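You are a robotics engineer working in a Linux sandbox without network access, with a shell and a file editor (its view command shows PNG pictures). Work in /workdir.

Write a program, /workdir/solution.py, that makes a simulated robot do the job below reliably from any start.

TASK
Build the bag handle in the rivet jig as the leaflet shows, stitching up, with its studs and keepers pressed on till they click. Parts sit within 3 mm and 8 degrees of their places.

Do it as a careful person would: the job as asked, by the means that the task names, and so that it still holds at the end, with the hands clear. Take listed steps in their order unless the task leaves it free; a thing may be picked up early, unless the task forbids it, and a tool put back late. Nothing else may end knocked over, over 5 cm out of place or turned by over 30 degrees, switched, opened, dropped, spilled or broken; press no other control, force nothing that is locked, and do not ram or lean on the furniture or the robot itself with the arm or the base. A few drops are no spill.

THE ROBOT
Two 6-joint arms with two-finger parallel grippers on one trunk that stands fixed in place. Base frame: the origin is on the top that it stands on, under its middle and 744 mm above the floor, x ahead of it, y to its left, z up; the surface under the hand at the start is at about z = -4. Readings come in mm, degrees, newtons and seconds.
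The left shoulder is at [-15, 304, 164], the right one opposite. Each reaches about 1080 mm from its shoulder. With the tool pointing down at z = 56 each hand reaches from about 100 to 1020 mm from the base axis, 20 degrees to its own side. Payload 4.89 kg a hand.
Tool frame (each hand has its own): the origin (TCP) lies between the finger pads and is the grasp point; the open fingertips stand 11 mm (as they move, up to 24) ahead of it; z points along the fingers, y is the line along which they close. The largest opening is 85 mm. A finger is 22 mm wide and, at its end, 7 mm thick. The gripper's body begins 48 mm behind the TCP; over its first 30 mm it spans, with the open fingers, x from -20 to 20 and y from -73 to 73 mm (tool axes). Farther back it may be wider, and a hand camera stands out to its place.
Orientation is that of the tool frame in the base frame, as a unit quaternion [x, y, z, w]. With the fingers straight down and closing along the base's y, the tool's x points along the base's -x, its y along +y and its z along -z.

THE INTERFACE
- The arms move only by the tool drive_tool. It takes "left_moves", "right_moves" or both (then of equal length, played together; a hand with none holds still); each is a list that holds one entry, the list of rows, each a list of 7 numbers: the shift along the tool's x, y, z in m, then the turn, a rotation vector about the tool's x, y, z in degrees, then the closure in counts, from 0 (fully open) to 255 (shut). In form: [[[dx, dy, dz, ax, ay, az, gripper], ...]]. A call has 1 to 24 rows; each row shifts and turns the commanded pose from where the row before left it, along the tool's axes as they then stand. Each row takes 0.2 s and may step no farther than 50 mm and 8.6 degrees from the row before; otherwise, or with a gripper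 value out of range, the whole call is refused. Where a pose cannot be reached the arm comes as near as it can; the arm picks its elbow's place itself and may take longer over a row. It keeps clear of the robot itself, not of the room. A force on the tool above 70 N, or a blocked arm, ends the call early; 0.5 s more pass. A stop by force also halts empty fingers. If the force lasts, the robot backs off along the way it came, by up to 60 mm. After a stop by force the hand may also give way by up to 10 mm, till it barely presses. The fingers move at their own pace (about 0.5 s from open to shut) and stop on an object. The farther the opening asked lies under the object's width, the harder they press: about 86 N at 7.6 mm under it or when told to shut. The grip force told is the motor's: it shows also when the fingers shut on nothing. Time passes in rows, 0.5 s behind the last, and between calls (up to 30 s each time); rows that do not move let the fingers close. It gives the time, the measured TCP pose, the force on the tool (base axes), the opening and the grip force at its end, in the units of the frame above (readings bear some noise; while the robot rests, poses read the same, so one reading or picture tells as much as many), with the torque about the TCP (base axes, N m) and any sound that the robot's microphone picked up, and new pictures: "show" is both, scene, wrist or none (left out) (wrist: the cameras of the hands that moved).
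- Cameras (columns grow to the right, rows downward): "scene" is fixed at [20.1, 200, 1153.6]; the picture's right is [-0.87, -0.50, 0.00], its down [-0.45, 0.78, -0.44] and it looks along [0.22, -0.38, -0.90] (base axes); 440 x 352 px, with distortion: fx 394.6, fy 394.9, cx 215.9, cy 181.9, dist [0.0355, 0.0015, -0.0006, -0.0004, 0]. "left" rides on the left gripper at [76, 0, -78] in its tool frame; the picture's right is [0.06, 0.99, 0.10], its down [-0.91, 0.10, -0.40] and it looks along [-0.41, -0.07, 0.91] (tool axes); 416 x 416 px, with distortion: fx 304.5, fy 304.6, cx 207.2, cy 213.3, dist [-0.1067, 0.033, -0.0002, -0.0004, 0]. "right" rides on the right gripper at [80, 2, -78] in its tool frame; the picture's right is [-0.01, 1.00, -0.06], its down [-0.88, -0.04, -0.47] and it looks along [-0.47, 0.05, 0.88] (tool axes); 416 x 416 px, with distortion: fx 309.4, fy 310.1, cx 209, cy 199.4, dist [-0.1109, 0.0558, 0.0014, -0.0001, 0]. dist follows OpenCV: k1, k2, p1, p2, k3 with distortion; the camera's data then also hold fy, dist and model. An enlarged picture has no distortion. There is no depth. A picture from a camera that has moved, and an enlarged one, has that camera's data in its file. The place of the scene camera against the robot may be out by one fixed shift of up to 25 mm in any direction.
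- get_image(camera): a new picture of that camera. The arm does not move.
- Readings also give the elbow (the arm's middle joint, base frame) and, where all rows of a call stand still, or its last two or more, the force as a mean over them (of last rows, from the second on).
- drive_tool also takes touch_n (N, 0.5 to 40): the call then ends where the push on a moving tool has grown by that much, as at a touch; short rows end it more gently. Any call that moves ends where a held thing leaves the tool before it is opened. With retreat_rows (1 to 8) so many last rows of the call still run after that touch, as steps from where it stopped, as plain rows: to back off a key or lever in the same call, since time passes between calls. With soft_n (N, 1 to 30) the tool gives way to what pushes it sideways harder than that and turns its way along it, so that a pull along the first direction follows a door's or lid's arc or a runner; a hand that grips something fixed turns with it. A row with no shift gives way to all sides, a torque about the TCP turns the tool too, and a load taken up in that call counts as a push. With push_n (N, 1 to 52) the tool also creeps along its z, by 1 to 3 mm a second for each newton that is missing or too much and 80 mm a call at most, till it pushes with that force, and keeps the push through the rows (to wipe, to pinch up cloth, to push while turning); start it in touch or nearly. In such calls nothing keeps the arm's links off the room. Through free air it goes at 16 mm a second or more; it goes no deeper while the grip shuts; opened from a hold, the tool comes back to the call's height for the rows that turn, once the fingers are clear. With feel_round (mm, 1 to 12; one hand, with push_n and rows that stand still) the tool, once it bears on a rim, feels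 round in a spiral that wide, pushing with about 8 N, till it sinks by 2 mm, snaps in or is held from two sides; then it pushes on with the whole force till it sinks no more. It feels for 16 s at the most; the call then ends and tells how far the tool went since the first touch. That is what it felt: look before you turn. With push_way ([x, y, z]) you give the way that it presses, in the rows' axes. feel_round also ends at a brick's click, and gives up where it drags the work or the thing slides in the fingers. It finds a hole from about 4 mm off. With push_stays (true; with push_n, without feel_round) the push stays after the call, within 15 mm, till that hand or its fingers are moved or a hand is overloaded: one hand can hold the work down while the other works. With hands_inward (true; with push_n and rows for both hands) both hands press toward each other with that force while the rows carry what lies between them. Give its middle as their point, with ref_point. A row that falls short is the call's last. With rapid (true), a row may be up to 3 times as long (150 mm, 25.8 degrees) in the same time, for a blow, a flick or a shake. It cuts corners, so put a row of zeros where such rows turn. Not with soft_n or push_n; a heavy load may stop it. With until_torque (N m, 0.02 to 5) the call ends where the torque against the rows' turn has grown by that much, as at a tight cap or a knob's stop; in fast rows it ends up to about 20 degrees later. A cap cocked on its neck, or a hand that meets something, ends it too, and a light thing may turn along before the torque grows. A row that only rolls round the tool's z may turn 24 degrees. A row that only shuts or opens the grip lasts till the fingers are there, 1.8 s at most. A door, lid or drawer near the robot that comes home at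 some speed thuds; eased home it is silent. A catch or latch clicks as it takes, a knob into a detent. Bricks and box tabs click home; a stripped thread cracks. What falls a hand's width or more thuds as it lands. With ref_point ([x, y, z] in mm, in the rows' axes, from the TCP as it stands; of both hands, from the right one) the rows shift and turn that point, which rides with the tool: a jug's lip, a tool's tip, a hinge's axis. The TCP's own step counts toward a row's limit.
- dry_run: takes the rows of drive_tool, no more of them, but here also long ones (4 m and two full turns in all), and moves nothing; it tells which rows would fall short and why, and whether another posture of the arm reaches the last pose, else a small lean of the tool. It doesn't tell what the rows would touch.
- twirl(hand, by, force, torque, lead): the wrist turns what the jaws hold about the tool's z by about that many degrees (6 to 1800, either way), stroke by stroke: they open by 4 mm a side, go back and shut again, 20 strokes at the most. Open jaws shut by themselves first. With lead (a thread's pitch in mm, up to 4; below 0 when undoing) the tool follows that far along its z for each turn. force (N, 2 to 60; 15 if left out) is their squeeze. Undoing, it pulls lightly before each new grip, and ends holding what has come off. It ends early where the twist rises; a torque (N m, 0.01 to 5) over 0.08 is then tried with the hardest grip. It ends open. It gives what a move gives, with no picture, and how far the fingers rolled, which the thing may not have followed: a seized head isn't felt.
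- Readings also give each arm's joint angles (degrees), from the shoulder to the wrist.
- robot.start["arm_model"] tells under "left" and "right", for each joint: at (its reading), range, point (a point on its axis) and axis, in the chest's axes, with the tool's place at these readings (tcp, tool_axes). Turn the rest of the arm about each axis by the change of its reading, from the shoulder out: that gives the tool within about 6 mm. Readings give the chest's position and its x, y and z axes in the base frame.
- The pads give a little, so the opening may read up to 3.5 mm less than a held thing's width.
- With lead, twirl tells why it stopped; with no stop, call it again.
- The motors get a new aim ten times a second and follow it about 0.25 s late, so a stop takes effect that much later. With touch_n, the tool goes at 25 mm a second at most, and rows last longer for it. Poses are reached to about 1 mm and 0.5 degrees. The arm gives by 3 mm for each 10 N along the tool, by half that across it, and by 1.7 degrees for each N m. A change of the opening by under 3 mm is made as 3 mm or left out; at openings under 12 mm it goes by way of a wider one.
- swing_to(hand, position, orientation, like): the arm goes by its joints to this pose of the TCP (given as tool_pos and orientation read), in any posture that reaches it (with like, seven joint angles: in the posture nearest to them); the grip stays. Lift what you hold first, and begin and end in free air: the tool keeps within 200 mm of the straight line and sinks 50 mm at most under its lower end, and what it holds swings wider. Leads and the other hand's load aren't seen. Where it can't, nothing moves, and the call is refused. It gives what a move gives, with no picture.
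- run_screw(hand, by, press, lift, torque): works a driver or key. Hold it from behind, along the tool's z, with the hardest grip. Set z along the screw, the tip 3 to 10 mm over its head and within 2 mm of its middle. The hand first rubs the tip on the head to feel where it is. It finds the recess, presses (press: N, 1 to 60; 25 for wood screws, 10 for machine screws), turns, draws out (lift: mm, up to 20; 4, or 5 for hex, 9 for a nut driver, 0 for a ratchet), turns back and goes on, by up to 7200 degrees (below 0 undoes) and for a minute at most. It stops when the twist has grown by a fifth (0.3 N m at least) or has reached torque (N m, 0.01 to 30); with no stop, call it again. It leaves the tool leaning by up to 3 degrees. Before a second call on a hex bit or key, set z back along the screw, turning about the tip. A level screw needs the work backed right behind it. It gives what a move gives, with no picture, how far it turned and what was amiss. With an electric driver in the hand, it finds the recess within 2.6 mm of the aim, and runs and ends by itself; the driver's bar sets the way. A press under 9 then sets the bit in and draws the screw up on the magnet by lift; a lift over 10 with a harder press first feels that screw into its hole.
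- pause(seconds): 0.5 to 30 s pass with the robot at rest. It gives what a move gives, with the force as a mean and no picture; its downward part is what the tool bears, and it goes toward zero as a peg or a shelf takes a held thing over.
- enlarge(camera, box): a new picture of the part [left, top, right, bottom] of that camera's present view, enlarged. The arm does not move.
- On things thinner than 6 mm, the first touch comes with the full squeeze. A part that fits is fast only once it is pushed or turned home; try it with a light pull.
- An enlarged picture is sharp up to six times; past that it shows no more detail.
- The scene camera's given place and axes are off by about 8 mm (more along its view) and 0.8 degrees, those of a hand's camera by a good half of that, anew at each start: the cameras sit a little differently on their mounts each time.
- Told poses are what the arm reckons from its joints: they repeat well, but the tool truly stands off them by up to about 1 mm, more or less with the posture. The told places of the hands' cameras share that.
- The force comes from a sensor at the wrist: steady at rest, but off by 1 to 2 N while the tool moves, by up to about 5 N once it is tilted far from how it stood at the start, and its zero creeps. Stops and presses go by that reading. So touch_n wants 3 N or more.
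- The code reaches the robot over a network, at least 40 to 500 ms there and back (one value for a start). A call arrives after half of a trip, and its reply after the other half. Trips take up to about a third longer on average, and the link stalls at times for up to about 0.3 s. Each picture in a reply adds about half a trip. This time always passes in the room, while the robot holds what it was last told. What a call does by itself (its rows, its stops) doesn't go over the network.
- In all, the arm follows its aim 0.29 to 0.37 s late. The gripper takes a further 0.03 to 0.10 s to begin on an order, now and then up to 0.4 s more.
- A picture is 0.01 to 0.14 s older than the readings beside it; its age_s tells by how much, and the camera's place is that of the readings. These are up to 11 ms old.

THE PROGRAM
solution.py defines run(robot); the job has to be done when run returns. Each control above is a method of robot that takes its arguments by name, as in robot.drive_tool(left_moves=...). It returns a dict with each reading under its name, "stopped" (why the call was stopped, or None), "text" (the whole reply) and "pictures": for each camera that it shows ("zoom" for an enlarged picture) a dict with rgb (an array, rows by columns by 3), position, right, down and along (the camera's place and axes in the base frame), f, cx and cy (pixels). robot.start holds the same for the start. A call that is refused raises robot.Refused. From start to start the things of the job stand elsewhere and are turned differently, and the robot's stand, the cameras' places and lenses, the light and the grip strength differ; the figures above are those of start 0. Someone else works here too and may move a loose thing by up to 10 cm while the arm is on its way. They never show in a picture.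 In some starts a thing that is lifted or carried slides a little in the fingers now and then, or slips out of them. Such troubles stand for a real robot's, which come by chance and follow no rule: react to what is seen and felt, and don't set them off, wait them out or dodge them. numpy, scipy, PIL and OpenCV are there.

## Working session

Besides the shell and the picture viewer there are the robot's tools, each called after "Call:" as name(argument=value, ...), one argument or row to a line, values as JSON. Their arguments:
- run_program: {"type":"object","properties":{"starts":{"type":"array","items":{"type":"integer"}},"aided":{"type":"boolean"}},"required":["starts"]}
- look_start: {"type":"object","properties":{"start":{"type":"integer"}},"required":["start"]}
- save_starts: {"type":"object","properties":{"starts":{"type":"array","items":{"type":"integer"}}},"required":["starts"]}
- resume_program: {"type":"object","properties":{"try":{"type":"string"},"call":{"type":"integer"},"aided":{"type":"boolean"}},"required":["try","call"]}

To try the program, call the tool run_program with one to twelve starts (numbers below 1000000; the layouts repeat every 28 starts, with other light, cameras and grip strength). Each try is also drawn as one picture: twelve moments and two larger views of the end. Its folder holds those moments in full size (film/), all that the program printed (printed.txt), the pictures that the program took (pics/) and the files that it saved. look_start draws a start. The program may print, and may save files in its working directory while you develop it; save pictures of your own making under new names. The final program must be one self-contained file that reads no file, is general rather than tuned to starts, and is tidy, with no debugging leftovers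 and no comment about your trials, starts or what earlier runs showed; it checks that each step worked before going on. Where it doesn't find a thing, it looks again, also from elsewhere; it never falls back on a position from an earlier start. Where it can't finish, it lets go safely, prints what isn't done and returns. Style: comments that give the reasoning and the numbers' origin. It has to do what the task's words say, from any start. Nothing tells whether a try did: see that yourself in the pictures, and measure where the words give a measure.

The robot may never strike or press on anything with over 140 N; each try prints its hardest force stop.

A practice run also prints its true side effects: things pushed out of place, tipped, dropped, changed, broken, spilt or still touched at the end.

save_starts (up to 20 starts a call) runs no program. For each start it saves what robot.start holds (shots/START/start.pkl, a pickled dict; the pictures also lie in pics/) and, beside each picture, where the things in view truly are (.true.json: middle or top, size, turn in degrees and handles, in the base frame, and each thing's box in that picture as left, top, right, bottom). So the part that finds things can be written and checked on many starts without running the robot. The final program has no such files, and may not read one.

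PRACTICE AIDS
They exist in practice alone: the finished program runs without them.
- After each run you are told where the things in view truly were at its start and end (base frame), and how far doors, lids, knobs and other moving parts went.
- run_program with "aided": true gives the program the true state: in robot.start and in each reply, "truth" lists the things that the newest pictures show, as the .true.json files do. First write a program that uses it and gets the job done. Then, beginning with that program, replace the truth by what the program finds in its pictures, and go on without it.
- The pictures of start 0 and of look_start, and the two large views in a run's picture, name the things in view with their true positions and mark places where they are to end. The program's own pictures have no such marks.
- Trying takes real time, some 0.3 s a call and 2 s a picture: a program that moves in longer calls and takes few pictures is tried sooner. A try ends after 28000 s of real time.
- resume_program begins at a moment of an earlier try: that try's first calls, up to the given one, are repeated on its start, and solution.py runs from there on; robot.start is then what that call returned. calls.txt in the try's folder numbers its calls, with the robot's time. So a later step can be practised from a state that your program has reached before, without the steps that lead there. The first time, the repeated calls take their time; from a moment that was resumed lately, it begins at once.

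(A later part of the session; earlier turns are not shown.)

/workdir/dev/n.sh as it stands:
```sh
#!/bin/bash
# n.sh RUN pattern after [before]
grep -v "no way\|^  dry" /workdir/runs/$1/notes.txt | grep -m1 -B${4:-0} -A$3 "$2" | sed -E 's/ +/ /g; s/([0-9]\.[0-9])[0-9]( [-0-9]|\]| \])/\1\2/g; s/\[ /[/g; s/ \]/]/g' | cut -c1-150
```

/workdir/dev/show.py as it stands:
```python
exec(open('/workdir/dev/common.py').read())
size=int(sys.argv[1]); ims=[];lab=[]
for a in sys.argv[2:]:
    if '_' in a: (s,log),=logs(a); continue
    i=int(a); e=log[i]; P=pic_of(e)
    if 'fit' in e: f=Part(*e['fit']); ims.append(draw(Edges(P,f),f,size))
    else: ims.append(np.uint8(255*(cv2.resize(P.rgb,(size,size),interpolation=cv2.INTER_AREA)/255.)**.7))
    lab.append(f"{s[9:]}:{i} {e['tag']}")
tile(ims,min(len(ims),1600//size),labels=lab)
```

Call:
run_program(
  starts=[9,10,13,16],
)

```text
start 9: the program ran to its end; ended at 1387 s after 929 calls; force stops 0; side effects: none; picture: runs/038_start9/film.png
truly, at the start (base frame, mm): beige lining strip middle [488.0, 324.0, 11.0], turned -176.0 degrees; red core strip middle [484.0, 394.0, 11.0], turned 8.0 degrees; stitched black top strip middle [484.0, 268.0, 11.0], turned -180.0 degrees; brown ring tab middle [93.0, -138.0, 10.0], turned -135.0 degrees; brown ring tab middle [137.0, -181.0, 10.0], turned -135.0 degrees; brass rivet post middle [378.0, -208.0, 1.0], turned -129.0 degrees; brass keeper middle [291.0, -254.0, -3.0], turned 48.0 degrees; brass keeper middle [233.0, 85.0, -3.0], turned 11.0 degrees; silver dome stud middle [404.0, 123.0, -2.0], turned 9.0 degrees; silver dome stud middle [279.0, -194.0, -2.0], turned 52.0 degrees; silver dome stud middle [453.0, 47.0, -2.0], turned 176.0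 degrees; silver dome stud middle [411.0, -279.0, -2.0], turned 8.0 degrees; leather rest middle [487.0, 328.0, 0.0], turned -90.0 degrees; leaflet middle [630.0, -35.0, 115.0], turned -93.0 degrees
truly, at the end (base frame, mm): beige lining strip middle [282.0, 36.0, 16.0], turned 78.0 degrees; red core strip middle [282.0, 35.0, 20.0], turned 78.0 degrees; stitched black top strip middle [282.0, 36.0, 24.0], turned -102.0 degrees; brown ring tab middle [314.0, 181.0, 20.0], turned 77.0 degrees; brown ring tab middle [250.0, -111.0, 20.0], turned -103.0 degrees; brass rivet post middle [294.0, 93.0, 21.0], turned -158.0 degrees; brass rivet post middle [254.0, -89.0, 21.0], turned -110.0 degrees; brass rivet post middle [269.0, -22.0, 21.0], turned 3.0 degrees; brass rivet post middle [309.0, 161.0, 21.0], turned 61.0 degrees; brass rivet post middle [282.0, 36.0, 21.0], turned -28.0 degrees; brass keeper middle [291.0, -254.0, -3.0], turned 48.0 degrees; brass keeper middle [233.0, 85.0, -3.0], turned 11.0 degrees; silver dome stud middle [437.0, 114.0, -2.0], turned 28.0 degrees; silver dome stud middle [279.0, -194.0, -2.0], turned 52.0 degrees; silver dome stud middle [254.0, -89.0, 33.0], turned 130.0 degrees; silver dome stud middle [411.0, -279.0, -2.0], turned 8.0 degrees
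Trying again: the beige strip slipped out of the fingers.
Trying again: the beige strip slipped out of the fingers.
Trying again: the rivet post is no longer in its seat.
Trying again: the core strip slipped out of the fingers.
Trying again: the core strip slipped out of the fingers.
Trying again: the ring tab slipped out of the fingers.
Trying again: the ring tab slipped out of the fingers.
Trying again: the ring tab could not be got between the fingers.
Trying again: the ring tab slipped out of the fingers.
Trying again: the ring tab slipped out of the fingers.
Trying again: the ring tab slipped out of the fingers.
Trying again: the stitched strip slipped out of the fingers.
Trying again: the stitched strip lay with its stitching down.
Trying again: the stitched strip slipped out of the fingers.
built 1383

start 10: the program ran to its end; ended at 2129 s after 1023 calls; force stops 0; side effects: none; picture: runs/038_start10/film.png
truly, at the start (base frame, mm): beige lining strip middle [310.0, 463.0, 12.0], turned -172.0 degrees; red core strip middle [302.0, 521.0, 12.0], turned 0.0 degrees; stitched black top strip middle [307.0, 398.0, 12.0], turned 3.0 degrees; brown ring tab middle [106.0, -92.0, 13.0], turned -66.0 degrees; brass rivet post middle [353.0, 229.0, 2.0], turned -72.0 degrees; brass keeper middle [413.0, 142.0, -1.0], turned -77.0 degrees; silver dome stud middle [381.0, -67.0, 0.0], turned 93.0 degrees; silver dome stud middle [535.0, -240.0, 0.0], turned 63.0 degrees; silver dome stud middle [405.0, 74.0, 0.0], turned 103.0 degrees; leaflet middle [609.0, 124.0, 132.0], turned -81.0 degrees
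truly, at the end (base frame, mm): beige lining strip middle [279.0, 114.0, 16.0], turned -87.0 degrees; red core strip middle [279.0, 113.0, 19.0], turned 94.0 degrees; stitched black top strip middle [309.0, 394.0, 12.0], turned 5.0 degrees; brown ring tab middle [137.0, -33.0, 6.0], turned -137.0 degrees; brass keeper middle [413.0, 142.0, -1.0], turned -77.0 degrees; silver dome stud middle [355.0, -271.0, 0.0], turned 20.0 degrees; silver dome stud middle [381.0, -67.0, 0.0], turned 93.0 degrees; silver dome stud middle [535.0, -240.0, 0.0], turned 63.0 degrees; silver dome stud middle [405.0, 74.0, 0.0], turned 103.0 degrees; leather rest middle [306.0, 462.0, 2.0], turned -86.0 degrees; leaflet middle [609.0, 124.0, 132.0], turned -81.0 degrees
Trying again: the rivet post does not go into its seat.
Trying again: the rivet post was not gripped as planned.
Trying again: the beige strip slipped out of the fingers.
Trying again: the beige strip slipped out of the fingers.
Trying again: the beige strip slipped out of the fingers.
Trying again: the core strip slipped out of the fingers.
Trying again: the core strip slipped out of the fingers.
Trying again: the ring tab slipped out of the fingers.
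Trying again: the ring tab could not be got between the fingers.
Trying again: the ring tab slipped out of the fingers.
Trying again: the ring tab could not be got between the fingers.
Trying again: the ring tab slipped out of the fingers.
Trying again: the ring tab could not be got between the fingers.
Trying again: the ring tab was not gripped as planned.
Trying again: the ring tab could not be got between the fingers.
Trying again: the ring tab could not be got between the fingers.
Trying again: the ring tab slipped out of the fingers.
FAILED no ring tab was found ['tab', 'black', 'stud']

start 13: the program ran to its end; ended at 538 s after 282 calls; force stops 0; side effects: bh face is still touched; picture: runs/038_start13/film.png
truly, at the start (base frame, mm): stitched black top strip middle [354.0, 342.0, 16.0], turned 25.0 degrees; red core strip middle [323.0, 394.0, 16.0], turned 22.0 degrees; beige lining strip middle [387.0, 289.0, 16.0], turned -165.0 degrees; brown ring tab middle [241.0, -317.0, 16.0], turned -83.0 degrees; brown ring tab middle [303.0, -325.0, 16.0], turned -98.0 degrees; brass rivet post middle [458.0, -362.0, 6.0], turned -72.0 degrees; brass keeper middle [550.0, -408.0, 2.0], turned 115.0 degrees; brass keeper middle [376.0, -215.0, 2.0], turned 11.0 degrees; silver dome stud middle [476.0, -170.0, 3.0], turned -115.0 degrees; silver dome stud middle [347.0, 85.0, 3.0], turned -96.0 degrees; silver dome stud middle [359.0, -375.0, 3.0], turned 38.0 degrees; silver dome stud middle [227.0, -433.0, 3.0], turned 180.0 degrees; leaflet middle [614.0, -11.0, 130.0], turned -90.0 degrees; tab rest middle [273.0, -309.0, 5.0], turned -83.0 degrees
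truly, at the end (base frame, mm): stitched black top strip middle [257.0, -80.0, 104.0], turned 5.0 degrees; red core strip middle [323.0, 394.0, 16.0], turned 22.0 degrees; beige lining strip middle [387.0, 289.0, 16.0], turned -165.0 degrees; brown ring tab middle [241.0, -317.0, 16.0], turned -83.0 degrees; brown ring tab middle [303.0, -325.0, 16.0], turned -98.0 degrees; brass rivet post middle [255.0, -120.0, 24.0], turned 62.0 degrees; brass rivet post middle [250.0, 44.0, 24.0], turned -25.0 degrees; brass rivet post middle [253.0, -59.0, 24.0], turned -67.0 degrees; brass rivet post middle [247.0, 105.0, 24.0], turned -30.0 degrees; brass rivet post middle [252.0, -8.0, 24.0], turned -78.0 degrees; brass keeper middle [376.0, -215.0, 2.0], turned 11.0 degrees; silver dome stud middle [476.0, -170.0, 3.0], turned -115.0 degrees; silver dome stud middle [351.0, 82.0, 3.0], turned -96.0 degrees; silver dome stud middle [359.0, -375.0, 3.0], turned 38.0 degrees; silver dome stud middle [227.0, -433.0, 3.0], turned 180.0 degrees; silver dome stud middle [134.0, -296.0, 3.0], turned -7.0 degrees
Trying again: the stitched strip slipped out of the fingers.
Trying again: the stitched strip lay with its stitching down.
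FAILED no stitched strip was found ['black', 'core', 'tab', 'tab', 'beige', 'stud']

start 16: the program ran to its end; ended at 1548 s after 843 calls; force stops 0; side effects: none; picture: runs/038_start16/film.png
truly, at the start (base frame, mm): beige lining strip middle [266.0, 231.0, 19.0], turned -161.0 degrees; red core strip middle [240.0, 359.0, 19.0], turned 1.0 degrees; stitched black top strip middle [257.0, 290.0, 19.0], turned 11.0 degrees; brown ring tab middle [267.0, -406.0, 18.0], turned -93.0 degrees; brown ring tab middle [326.0, -423.0, 18.0], turned -93.0 degrees; brass rivet post middle [362.0, -321.0, 9.0], turned -165.0 degrees; brass rivet post middle [387.0, -510.0, 9.0], turned 120.0 degrees; brass rivet post middle [233.0, -498.0, 9.0], turned -114.0 degrees; brass rivet post middle [156.0, -349.0, 9.0], turned 113.0 degrees; brass rivet post middle [133.0, -248.0, 9.0], turned -148.0 degrees; brass keeper middle [372.0, -264.0, 5.0], turned 15.0 degrees; brass keeper middle [422.0, -15.0, 5.0], turned 28.0 degrees; silver dome stud middle [431.0, -130.0, 6.0], turned -167.0 degrees; silver dome stud middle [424.0, -299.0, 6.0], turned -152.0 degrees; silver dome stud middle [617.0, -414.0, 6.0], turned 15.0 degrees; silver dome stud middle [456.0, -175.0, 6.0], turned 34.0 degrees
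truly, at the end (base frame, mm): beige lining strip middle [290.0, -81.0, 24.0], turned -81.0 degrees; red core strip middle [290.0, -82.0, 28.0], turned 99.0 degrees; stitched black top strip middle [364.0, -324.0, 7.0], turned 144.0 degrees; brown ring tab middle [269.0, 62.0, 28.0], turned 97.0 degrees; brown ring tab middle [312.0, -224.0, 28.0], turned -84.0 degrees; brass rivet post middle [310.0, -204.0, 29.0], turned -4.0 degrees; brass keeper middle [372.0, -264.0, 5.0], turned 15.0 degrees; brass keeper middle [422.0, -15.0, 5.0], turned 28.0 degrees; silver dome stud middle [431.0, -130.0, 6.0], turned -167.0 degrees; silver dome stud middle [424.0, -299.0, 6.0], turned -152.0 degrees; silver dome stud middle [617.0, -414.0, 6.0], turned 15.0 degrees; silver dome stud middle [456.0, -175.0, 6.0], turned 34.0 degrees; silver dome stud middle [428.0, -406.0, 6.0], turned -6.0 degrees; tab rest middle [298.0, -405.0, 8.0], turned -93.0 degrees; leather rest middle [252.0, 293.0, 8.0], turned -79.0 degrees
Trying again: the rivet post cannot be brought to the jig in this grip.
Trying again: the rivet post was not gripped as planned.
Trying again: the beige strip slipped out of the fingers.
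Trying again: the beige strip slipped out of the fingers.
Trying again: the ring tab slipped out of the fingers.
Trying again: the ring tab slipped out of the fingers.
Trying again: the ring tab slipped out of the fingers.
Trying again: the stitched strip slipped out of the fingers.
FAILED no stitched strip was found ['black', 'stud']
```

```bash
cd /workdir && dev/n.sh 038_start13 DROP 45 | cut -c1-140; echo ======; dev/n.sh 038_start16 "DROP black" 40 | cut -c1-140
```

```text
DROP black 12 22 [353.1 158.8 87.3]
MISHAP the stitched strip slipped out of the fingers [353.2 158.8 87.3] 457.8
view 55 left [453.3 192.6 292.5] 930 t 465.4
view 56 left [184.7 59.7 338.1] 794 t 471.4
hover black 1.0 [353.3 159.3 15.7] left 0 25 0 (180, 0, 0) t 477.0
inspect 57 black [370.9 153.0 -2.5] [17.5 -6.3 -18.3] yaw -4.22 slant 1.27 trust 0.1 1.0 stray
hover black 1.0 [370.9 153.0 -2.5] left 0 25 0 (180, 0, 0) t 480.7
inspect 58 black [371.0 153.2 -2.5] [0.1 0.21 0.] yaw -0.0 slant 1.27 trust 1.0 1.0 stray
 grip [0.1 -0.3 0.89] w 0.1 19.7 [0.8 0.4 2.4] [0.2 -0.1 24.0]
held 59 [-0.1 0.16 24.1] [-0.3 0.14 0.0] [0.0 0.44 -0.3] trust 0.8 0.84 w 23.7
turn over 931
 handover [-23.8 228.4 247.7 93.0 30.7 -29.2] [21.4 232.6 202.1 -87.3 28.9 150.9] None 23.7 [-0.9 0.4 2.2] [-1.4 -0.2 -3.5]
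 >> 524.2 left hand out of reach, approached as far as the arm can: row 2 (row 2: joint 4 at its end (1 is at the shoulder); short by 18.0 m
MISHAP the stitched strip lay with its stitching down [285.8 -71.6 194.9] 519.6
 >> 534.3 stopped in row 17 (right hand): touch
set down black [242.5 -55.2 142.1] 86.3 2 534.3
no grasp black [242.7 -56.9 36.5]
no grasp black [387.1 288.0 14.8]
no grasp black [157.4 -523.1 14.8]
======
DROP black 8 21 [399.2 -293.2 237.9]
 >> 1070.3 heard: thud
MISHAP the stitched strip slipped out of the fingers [399.2 -293.4 238.] 1070.3
view 127 right [550.1 -273.0 284.0] 992 t 1078.2
view 128 right [320.1 -64.1 307.9] 860 t 1087.9
hover black 1.0 [398.7 -293.1 17.7] right 0 25 0 (180, 0, 0) t 1092.8
inspect 129 black [371.7 -294.8 38.9] [-27.0 -1.7 21.1] yaw -1.92 slant 11.11 trust 0.1 0.27 stray
view 130 right [315.2 -487.5 324.0] 741 t 1100.3
view 131 right [376. 144.9 328.0] 579 t 1107.7
view 132 right [505.0 164.5 304.3] 515 t 1111.8
view 133 right [543.5 -608.7 279.1] 446 t 1120.5
view 134 right [207.0 110.5 322.7] 352 t 1140.8
view 135 right [92.3 -39.7 293.7] 224 t 1146.1
view 136 right [196.1 -698.0 319.4] 115 t 1155.5
hover black 0.2 [277.2 -328.1 18.1] left 0 25 0 (180, 0, 0) t 1167.9
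inspect 137 black [249.4 -195.0 19.9] [-27.7 133.0 1.89] yaw -0.15 slant 0.0 trust 0.2 0.28 stray
view 138 left [277.9 459.7 335.9] 39 t 1177.5
hover black 0.18 [156.1 -523.0 18.1] right -100 25 0 (180, -8, 0) t 1182.4
inspect 139 black [158.6 -482.3 18.0] [2.4 40.7 -0.0] yaw -0.07 slant 0.0 trust 0.0 0.09 stray
view 140 right [577.3 -205.7 275.3] 0 t 1195.3
view 141 right [57.5 -290.6 319.2] 0 t 1204.7
view 142 right [584.2 -514.7 265.5] 0 t 1211.9
view 143 right [491.5 138.2 269.7] 0 t 1219.6
view 144 right [279.4 -640.5 315.8] 0 t 1228.9
view 145 left [134.3 188.4 301.1] 0 t 1237.6
view 146 right [66.6 -140.4 270.1] 0 t 1250.5
view 147 right [611.2 -110.8 327.6] 0 t 1259.9
view 148 left [476.4 464.1 321.0] 0 t 1267.0
view 149 left [577.5 -230.2 257.0] 0 t 1273.7
view 150 left [473.4 151.6 318.1] 0 t 1280.3
view 151 right [561.1 -561.1 310.5] 0 t 1289.1
view 152 right [53.4 59.8 271.8] 0 t 1295.8
hover black 0.16 [190.2 327.9 18.1] right 75 25 0 (180, 0, 0) t 1310.0
inspect 153 black [157.5 340.5 51.2] [-32.7 12.6 33.1] yaw 0.86 slant 14.82 trust 0.0 0.31 stray
view 154 right [103.2 -687.3 289.5] 0 t 1331.8
view 155 right [572.3 172.3 318.1] 0 t 1342.8
view 156 right [231.7 -250.2 302.7] 0 t 1354.5
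view 157 right [189.7 208.4 277.1] 0 t 1366.9
view 158 right [561.7 101.1 273.3] 0 t 1372.2
view 159 right [545.0 -659.5 332.9] 0 t 1381.0
view 160 right [520.1 160.3 257.9] 0 t 1389.7
```

```bash
cd /workdir && grep -A3 "524.2 left hand" runs/038_start13/notes.txt | cut -c1-300; grep -A40 "lay with" runs/038_start13/notes.txt | cut -c1-200 | head -20; python3 dev/show.py 330 038_start16 127 128 129 130 137 141; cp out/a.png out/b.png; grep -v "no way\|^  dry" runs/038_start10/notes.txt | grep -A200 "DROP tab" | grep -v "^view" | sed -E 's/ +/ /g; s/([0-9]\.[0-9])[0-9]( [-0-9]|\]| \])/\1\2/g; s/\[ /[/g; s/ \]/]/g' | cut -c1-130 | head -90
```

```text
   >> 524.2 left hand out of reach, approached as far as the arm can: row 2 (row 2: joint 4 at its end (1 is at the shoulder); short by 18.0 mm and 1.0 degrees)
MISHAP the stitched strip lay with its stitching down [285.8 -71.6 194.9] 519.6
  no way left [260. 286. 618.] route
  no way right [ 388.52 -425.34  335.  ] route
MISHAP the stitched strip lay with its stitching down [285.8 -71.6 194.9] 519.6
  no way left [260. 286. 618.] route
  no way right [ 388.52 -425.34  335.  ] route
  no way right [ 388.8 -424.7  336.9] route
  no way left [388.52 425.34 335.  ] route
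  no way left [370.  154.2  88.2] route
  no way left [353.  160.6  91.9] route
  no way left [184.7  60.4 338.2] route
  no way left [453.5 193.7 292.4] route
  no way left [353.1 158.9 111.9] route
  no way right [ 388.52 -425.34  335.  ] route
  no way right [ 388.8 -424.7  336.9] route
  no way left [260. 286. 618.] route
  no way right [ 388.52 -425.34  335.  ] route
  no way right [ 388.8 -424.7  336.9] route
  no way left [388.52 425.34 335.  ] route
  no way left [370.  154.2  88.2] route
  no way left [353.  160.6  91.9] route
  no way left [184.7  60.4 338.2] route
  no way left [453.5 193.7 292.4] route
DROP tab 2 5 [219. -26.5 88.9]
 >> 1027.1 heard: thud
MISHAP the ring tab slipped out of the fingers [218.9 -26.5 88.9] 1027.1
hover tab 1.0 [217.5 -35.6 12.3] right -8 25 0 (0, 0, 0) t 1047.1
inspect 115 tab [204.0 -42.8 21.6] [-13.4 -7.1 9.23] yaw -157.52 slant 21.36 trust 0.0 0.45 stray
hover tab 0.97 [191.8 -14.3 11.8] right -8 25 0 (0, 0, 0) t 1051.8
inspect 116 tab [187.8 -24.0 -5.3] [-4.0 -9.6 -17.1] yaw 10.75 slant 4.24 trust 0.3 0.94 stray
hover tab 0.94 [187.8 -24.0 -5.3] right -8 25 0 (0, 0, 0) t 1056.0
inspect 117 tab [187.6 -23.5 -5.1] [-0.1 0.42 0.1] yaw 0.1 slant 4.24 trust 0.9 0.94 stray
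 >> 1063.6 stopped in row 4 (right hand): touch
 bumped [0.2 1.09 4.1] [-0.8 0.3 0.7]
MISHAP the ring tab could not be got between the fingers [184.7 -14.2 21.6] 1063.6
hover tab 1.0 [187.6 -23.4 -4.6] right 7.7 59.5 0 (90, 0, 0) t 1078.9
inspect 120 tab [187.4 -24.0 -4.7] [-0.2 -0.5 -0.1] yaw 1.83 slant 0.0 trust 0.8 0.85 stray
 grip [-0.1 -0.3 0.64] w 1.0 22.6 [-1.1 0.1 0.8] [-0.2 7.42 18.6]
 >> 1099.6 stopped in row 21 (right hand): touch
set down tab [173.8 -61.0 11.3] 0.0 2 1099.6
hover tab 1.0 [173.8 -61.0 11.3] right -8 25 0 (180, 0, 0) t 1107.5
inspect 121 tab [174.2 -61.4 11.0] [0.3 -0.4 -0.2] yaw -1.21 slant 0.0 trust 0.8 0.88 stray
 grip [-0.4 -0.6 1.94] w 0.3 26.8 [-1.5 -1. 6.8] [6.7 -0.3 23.7]
held 122 [7.4 -0.2 24.0] [0.7 -0.1 0.31] [-0.0 -0.6 -0.3] trust 0.7 0.79 w 23.5
DROP tab 5 5 [285.6 9.6 71.7]
check 123 tab [1.0 1.09 -0.0] turn 2.7 0.48 trust 0.82
hover tab 0.87 [103.5 -80.3 11.8] right -8 25 0 (180, 0, 0) t 1134.8
inspect 124 tab [104.4 -79.3 11.0] [0.8 1.02 -0.7] yaw 8.15 slant 0.0 trust 0.9 0.91 
 grip [-0.0 0.25 0.2] w -0.0 24.8 [-1.3 0.1 1.] [7.7 0.1 22.]
 >> 1145.9 stopped in row 3 (right hand): the held thing left the tool
MISHAP the ring tab slipped out of the fingers [101.7 -72.2 100.8] 1145.9
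hover tab 1.0 [104.5 -79.3 12.3] right 7.7 59.5 0 (90, 0, 0) t 1166.0
inspect 127 tab [125.5 -75.1 15.0] [20.9 4.21 2.6] yaw 176.12 slant 9.15 trust 0.0 0.41 stray
hover tab 0.98 [125.6 -43.8 11.8] right -8 25 0 (180, 0, 0) t 1172.2
inspect 128 tab [130.8 -41.0 -0.0] [5.1 2.82 -11.9] yaw -6.42 slant 5.39 trust 0.4 0.91 stray
 >> 1179.6 stopped in row 3 (right hand): touch
 bumped [-0.0 1.19 12.0] [-1. 0. 1.8]
MISHAP the ring tab could not be got between the fingers [129.7 -30.5 33.] 1179.6
hover tab 1.0 [130.8 -40.8 0.59] right 7.7 59.5 0 (270, 0, 0) t 1201.7
inspect 131 tab [131.4 -40.6 -0.3] [0.6 0.2 -0.9] yaw -0.01 slant 4.77 trust 0.7 0.8 stray
 grip [0.0 0.65 0.3] w 0.7 24.0 [-0.7 0. 1.] [-0.1 -6.5 18.3]
 >> 1222.2 stopped in row 21 (right hand): touch
set down tab [174.5 -62.0 11.4] 0.4 4 1222.2
hover tab 1.0 [174.5 -62.0 11.5] right -8 25 0 (180, 0, 0) t 1230.1
inspect 132 tab [173.9 -62.5 11.2] [-0.6 -0.4 -0.2] yaw 0.4 slant 0.0 trust 0.9 0.9 stray
 grip [-0.2 -0.3 1.97] w 0.3 26.4 [-1.4 -0.4 7.] [7.1 -0.1 23.7]
held 133 [7.6 -0.3 24.0] [0.5 -0.3 0.28] [-0.0 -0.2 -0.4] trust 0.7 0.78 w 23.5
DROP tab 22 38 [163.5 -29.9 120.]
 >> 1250.0 heard: thud
MISHAP the ring tab slipped out of the fingers [163.5 -30. 119.9] 1250.0
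hover tab 1.0 [159.8 -23.3 12.3] right 7.7 59.5 0 (270, 0, 0) t 1274.2
inspect 136 tab [179.6 -12.2 10.7] [19.7 11.1 -1.6] yaw 8.46 slant 12.39 trust 0.0 0.53 stray
hover tab 0.98 [189.0 -3.9 11.8] right -8 25 0 (0, 0, 0) t 1280.9
inspect 137 tab [190.4 -8.2 -4.2] [1.4 -4.3 -16.0] yaw -4.17 slant 3.86 trust 0.3 0.91 stray
hover tab 0.91 [190.4 -8.2 -4.2] right 7.7 59.5 0 (270, 0, 0) t 1288.0
inspect 138 tab [189.8 -7.9 -4.4] [-0.6 0.31 -0.1] yaw 0.45 slant 3.86 trust 0.8 0.86 stray
 grip [-0.2 0. 0.6] w 0.7 20.0 [-0.9 -0.1 2.7] [-0.1 -7.2 19.4]
 >> 1308.4 stopped in row 20 (right hand): touch
set down tab [168.4 -76.2 13.8] 0.1 6 1308.4
hover tab 1.0 [168.5 -76.2 12.3] right -8 25 0 (0, 0, 0) t 1316.5
inspect 139 tab [198.0 -68.5 16.9] [29.5 7.66 4.5] yaw 28.01 slant 10.38 trust 0.0 0.43 stray
hover tab 0.49 [207.0 -67.5 11.8] right -8 25 0 (180, 0, 0) t 1332.0
inspect 142 tab [208.8 -74.6 -4.8] [1.7 -7.1 -16.6] yaw -3.58 slant 3.25 trust 0.2 0.92 stray
hover tab 0.92 [208.8 -74.6 -4.8] right -8 25 0 (180, 0, 0) t 1335.9
inspect 143 tab [208.8 -74.3 -4.9] [0.0 0.35 -0.1] yaw 0.03 slant 3.25 trust 0.8 0.89 stray
 >> 1342.8 stopped in row 3 (right hand): touch
 bumped [0.5 -0.6 14.0] [-0.5 -1. 3.6]
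MISHAP the ring tab could not be got between the fingers [210.8 -83.5 31.] 1342.8
hover tab 1.0 [208.8 -74.4 -4.5] right 7.7 59.5 0 (270, 0, 0) t 1364.0
inspect 146 tab [208.2 -74.8 -4.4] [-0.5 -0.4 0.07] yaw -1.61 slant 0.0 trust 0.8 0.84 stray
 >> 1371.5 stopped in row 4 (right hand): touch
 bumped [-0.1 -0.3 3.64] [-0.5 0.3 1.9]
 grip [0.1 -0.2 4.84] w -2.6 0.4 [-1.1 -0.2 5.] [0.0 -6.8 22.8]
MISHAP the ring tab was not gripped as planned [207.3 -68. 18.3] 1373.2
hover tab 1.0 [208.2 -74.8 -4.4] right 7.7 59.5 0 (90, 0, 0) t 1394.2
inspect 149 tab [210.8 -76.8 -4.4] [2.6 -1.9 0.02] yaw 3.01 slant 4.17 trust 0.8 0.86 stray
 >> 1401.7 stopped in row 4 (right hand): touch
 bumped [0.0 -0.0 4.31] [-1.2 -0.2 0.5]
MISHAP the ring tab could not be got between the fingers [209.7 -71.1 19.2] 1401.7
hover tab 1.0 [210.9 -76.9 -3.9] right -8 25 0 (0, 0, 0) t 1420.8
inspect 152 tab [210.8 -78. -3.6] [-0.0 -1.0 0.25] yaw 0.56 slant 0.01 trust 0.8 0.86 stray
 >> 1428.1 stopped in row 4 (right hand): touch
 bumped [0.7 -0.0 12.1] [-0.4 0. 0.7]
MISHAP the ring tab could not be got between the fingers [213.2 -85.3 30.3] 1428.1
hover tab 1.0 [210.8 -78. -3.6] right 7.7 59.5 0 (270, 16, 0) t 1448.5
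inspect 155 tab [210.4 -76.7 -5.2] [-0.3 1.26 -1.5] yaw -0.01 slant 3.24 trust 0.8 0.88 stray
 grip [-0.2 0.17 1.2] w 0.7 20.5 [-1.5 -0.3 5.2] [5.8 -7.5 21.9]
 >> 1475.1 stopped in row 21 (right hand): touch
set down tab [174.6 -61.3 10.4] 0.0 6 1475.1
hover tab 1.0 [174.6 -61.3 10.4] right -8 25 0 (180, 0, 0) t 1484.0
inspect 156 tab [174.2 -61.2 11.0] [-0.3 0.05 0.6] yaw 0.78 slant 0.0 trust 0.8 0.89 stray
 >> 1492.0 stopped in row 4 (right hand): touch
 bumped [-0.4 -0.0 1.24] [-0.5 0.2 1.6]
```

View /workdir/out/b.png

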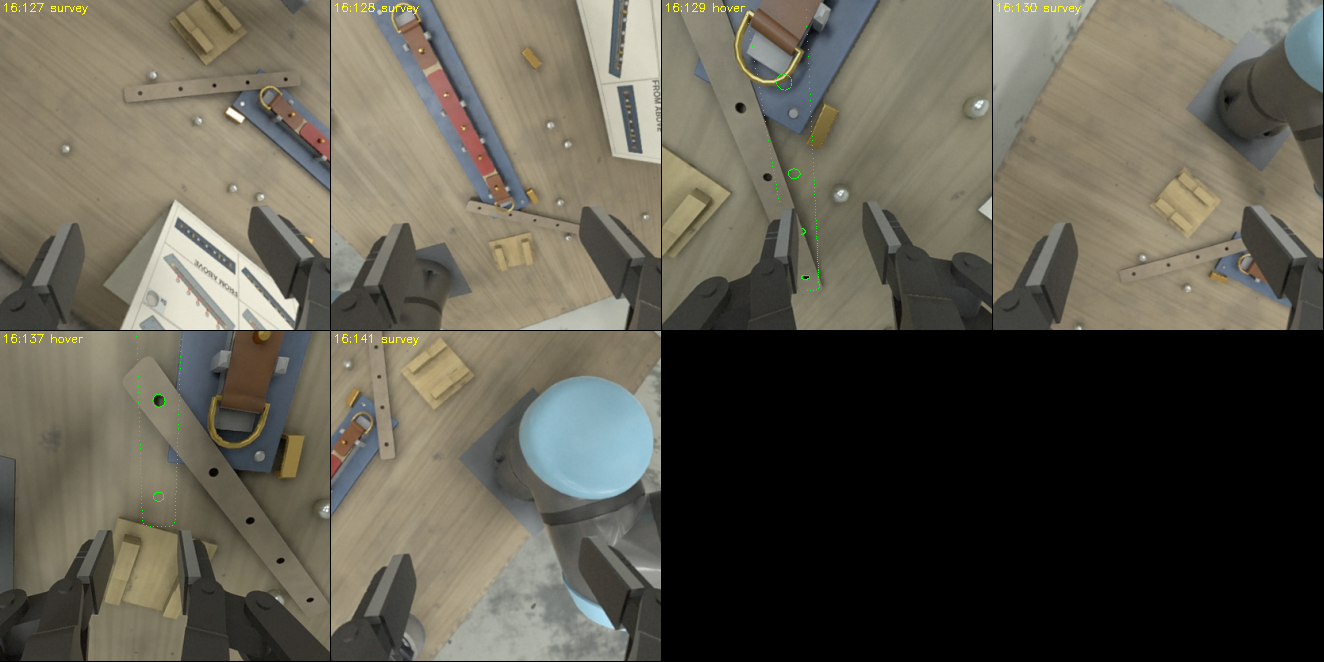

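```bash
cd /workdir && for r in runs/02[1-9]* runs/03[0-5]*; do [ -f $r/notes.txt ] && echo "$(basename $r): $(grep -c 'held thing left' $r/notes.txt) $(grep 'MISHAP.*slipped' $r/notes.txt | sed -E 's/MISHAP the (.*) slipped out of the fingers \[.* ([0-9.]+) *\].*/\1@\2/' | tr '\n' ',')"; done | grep -v ": 0" ; ls -d runs/02[1-9]* runs/03[0-5]* | wc -l; grep -v "no way\|^  dry" runs/038_start10/notes.txt | grep -A60 "1492.0 stopped" | sed -E 's/ +/ /g; s/([0-9]\.[0-9])[0-9]( [-0-9]|\]| \])/\1\2/g; s/\[ /[/g; s/ \]/]/g' | cut -c1-130 | head -32
```

```text
021_start12: 6 
021_start26: 3 
021_start3: 2 
026_start26: 1 dome stud@91.8,
026_start7: 2 rivet post@88.8,
033_start0: 2 rivet post@91.6,rivet post@82.4,
033_start15: 3 dome stud@27.8,dome stud@86.9,keeper@88.4,
033_start19: 2 rivet post@87.4,rivet post@87.,
034_start26: 3 rivet post@83.6,rivet post@93.8,ring tab@84.6,
035_start26: 3 rivet post@87.4,rivet post@93.5,core strip@82.8,
035_start3: 1 core strip@97.1,
52
 >> 1492.0 stopped in row 4 (right hand): touch
 bumped [-0.4 -0.0 1.24] [-0.5 0.2 1.6]
 grip [0.1 0.31 2.1] w -0.0 26.0 [-1.4 -0.7 4.] [7.7 0.02 23.9]
held 157 [8.3 -0.2 24.1] [0.6 -0.2 0.17] [-0.0 -0.2 -0.0] trust 0.8 0.81 w 23.1
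 >> 1501.6 heard: thud | stopped in row 15 (right hand): the held thing left the tool
MISHAP the ring tab slipped out of the fingers [163.4 -29.8 120.2] 1501.6
view 158 right [163.6 51.9 191.6] 1057 t 1511.0
view 159 right [230.2 -49.1 239.1] 986 t 1515.1
hover tab 1.0 [155.3 -27.7 12.3] right -8 25 0 (0, 0, 0) t 1521.2
inspect 160 tab [126.3 -44.6 10.4] [-29.0 -16.9 -1.9] yaw -144.78 slant 20.88 trust 0.1 0.41 stray
hover tab 0.51 [107.1 -41.2 11.8] right -8 25 0 (180, 8, 0) t 1525.8
inspect 161 tab [139.7 -40.5 23.9] [32.6 0.76 12.1] yaw -155.25 slant 21.57 trust 0.0 0.4 stray
view 162 right [184.9 -232.7 291.3] 851 t 1538.3
view 163 right [368.4 255.5 322.7] 645 t 1549.1
view 164 right [533.5 -68.4 309.2] 522 t 1555.8
view 165 right [348.6 -502.4 260.0] 477 t 1562.3
view 166 left [80.7 677.8 324.8] 400 t 1576.7
view 167 left [72.7 163.6 289.2] 307 t 1587.5
view 168 left [336.7 416.2 282.1] 252 t 1597.7
view 169 right [421.8 -63.1 316.7] 165 t 1613.0
view 170 right [306.4 -411.9 292.9] 40 t 1624.2
view 171 right [531.0 300.8 328.3] 2 t 1640.8
hover tab 0.13 [111.7 -40.0 11.8] right -8 25 0 (180, 8, 0) t 1648.2
inspect 172 tab [135.7 -40.0 14.8] [23.9 0.01 3.0] yaw -154.93 slant 20.49 trust 0.0 0.37 stray
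view 173 right [62.8 -72.5 311.8] 0 t 1654.2
view 174 left [194.1 704.1 295.0] 0 t 1666.9
view 175 left [417.0 428.0 274.7] 0 t 1676.6
view 176 right [56.0 31.9 321.8] 0 t 1688.4
hover tab 0.13 [130.6 -51.7 11.8] right -8 25 0 (180, 8, 0) t 1693.2
inspect 177 tab [127.9 -54.2 24.3] [-2.7 -2.4 12.5] yaw 153.22 slant 21.36 trust 0.1 0.33 stray
view 178 right [604.2 -404.3 305.5] 0 t 1702.8
view 179 right [499.7 58.3 332.2] 0 t 1715.5
```

```bash
cd /workdir && python3 dev/show.py 330 038_start10 158 159 160 161 139 143 146 149
```

```text
(no output)
```

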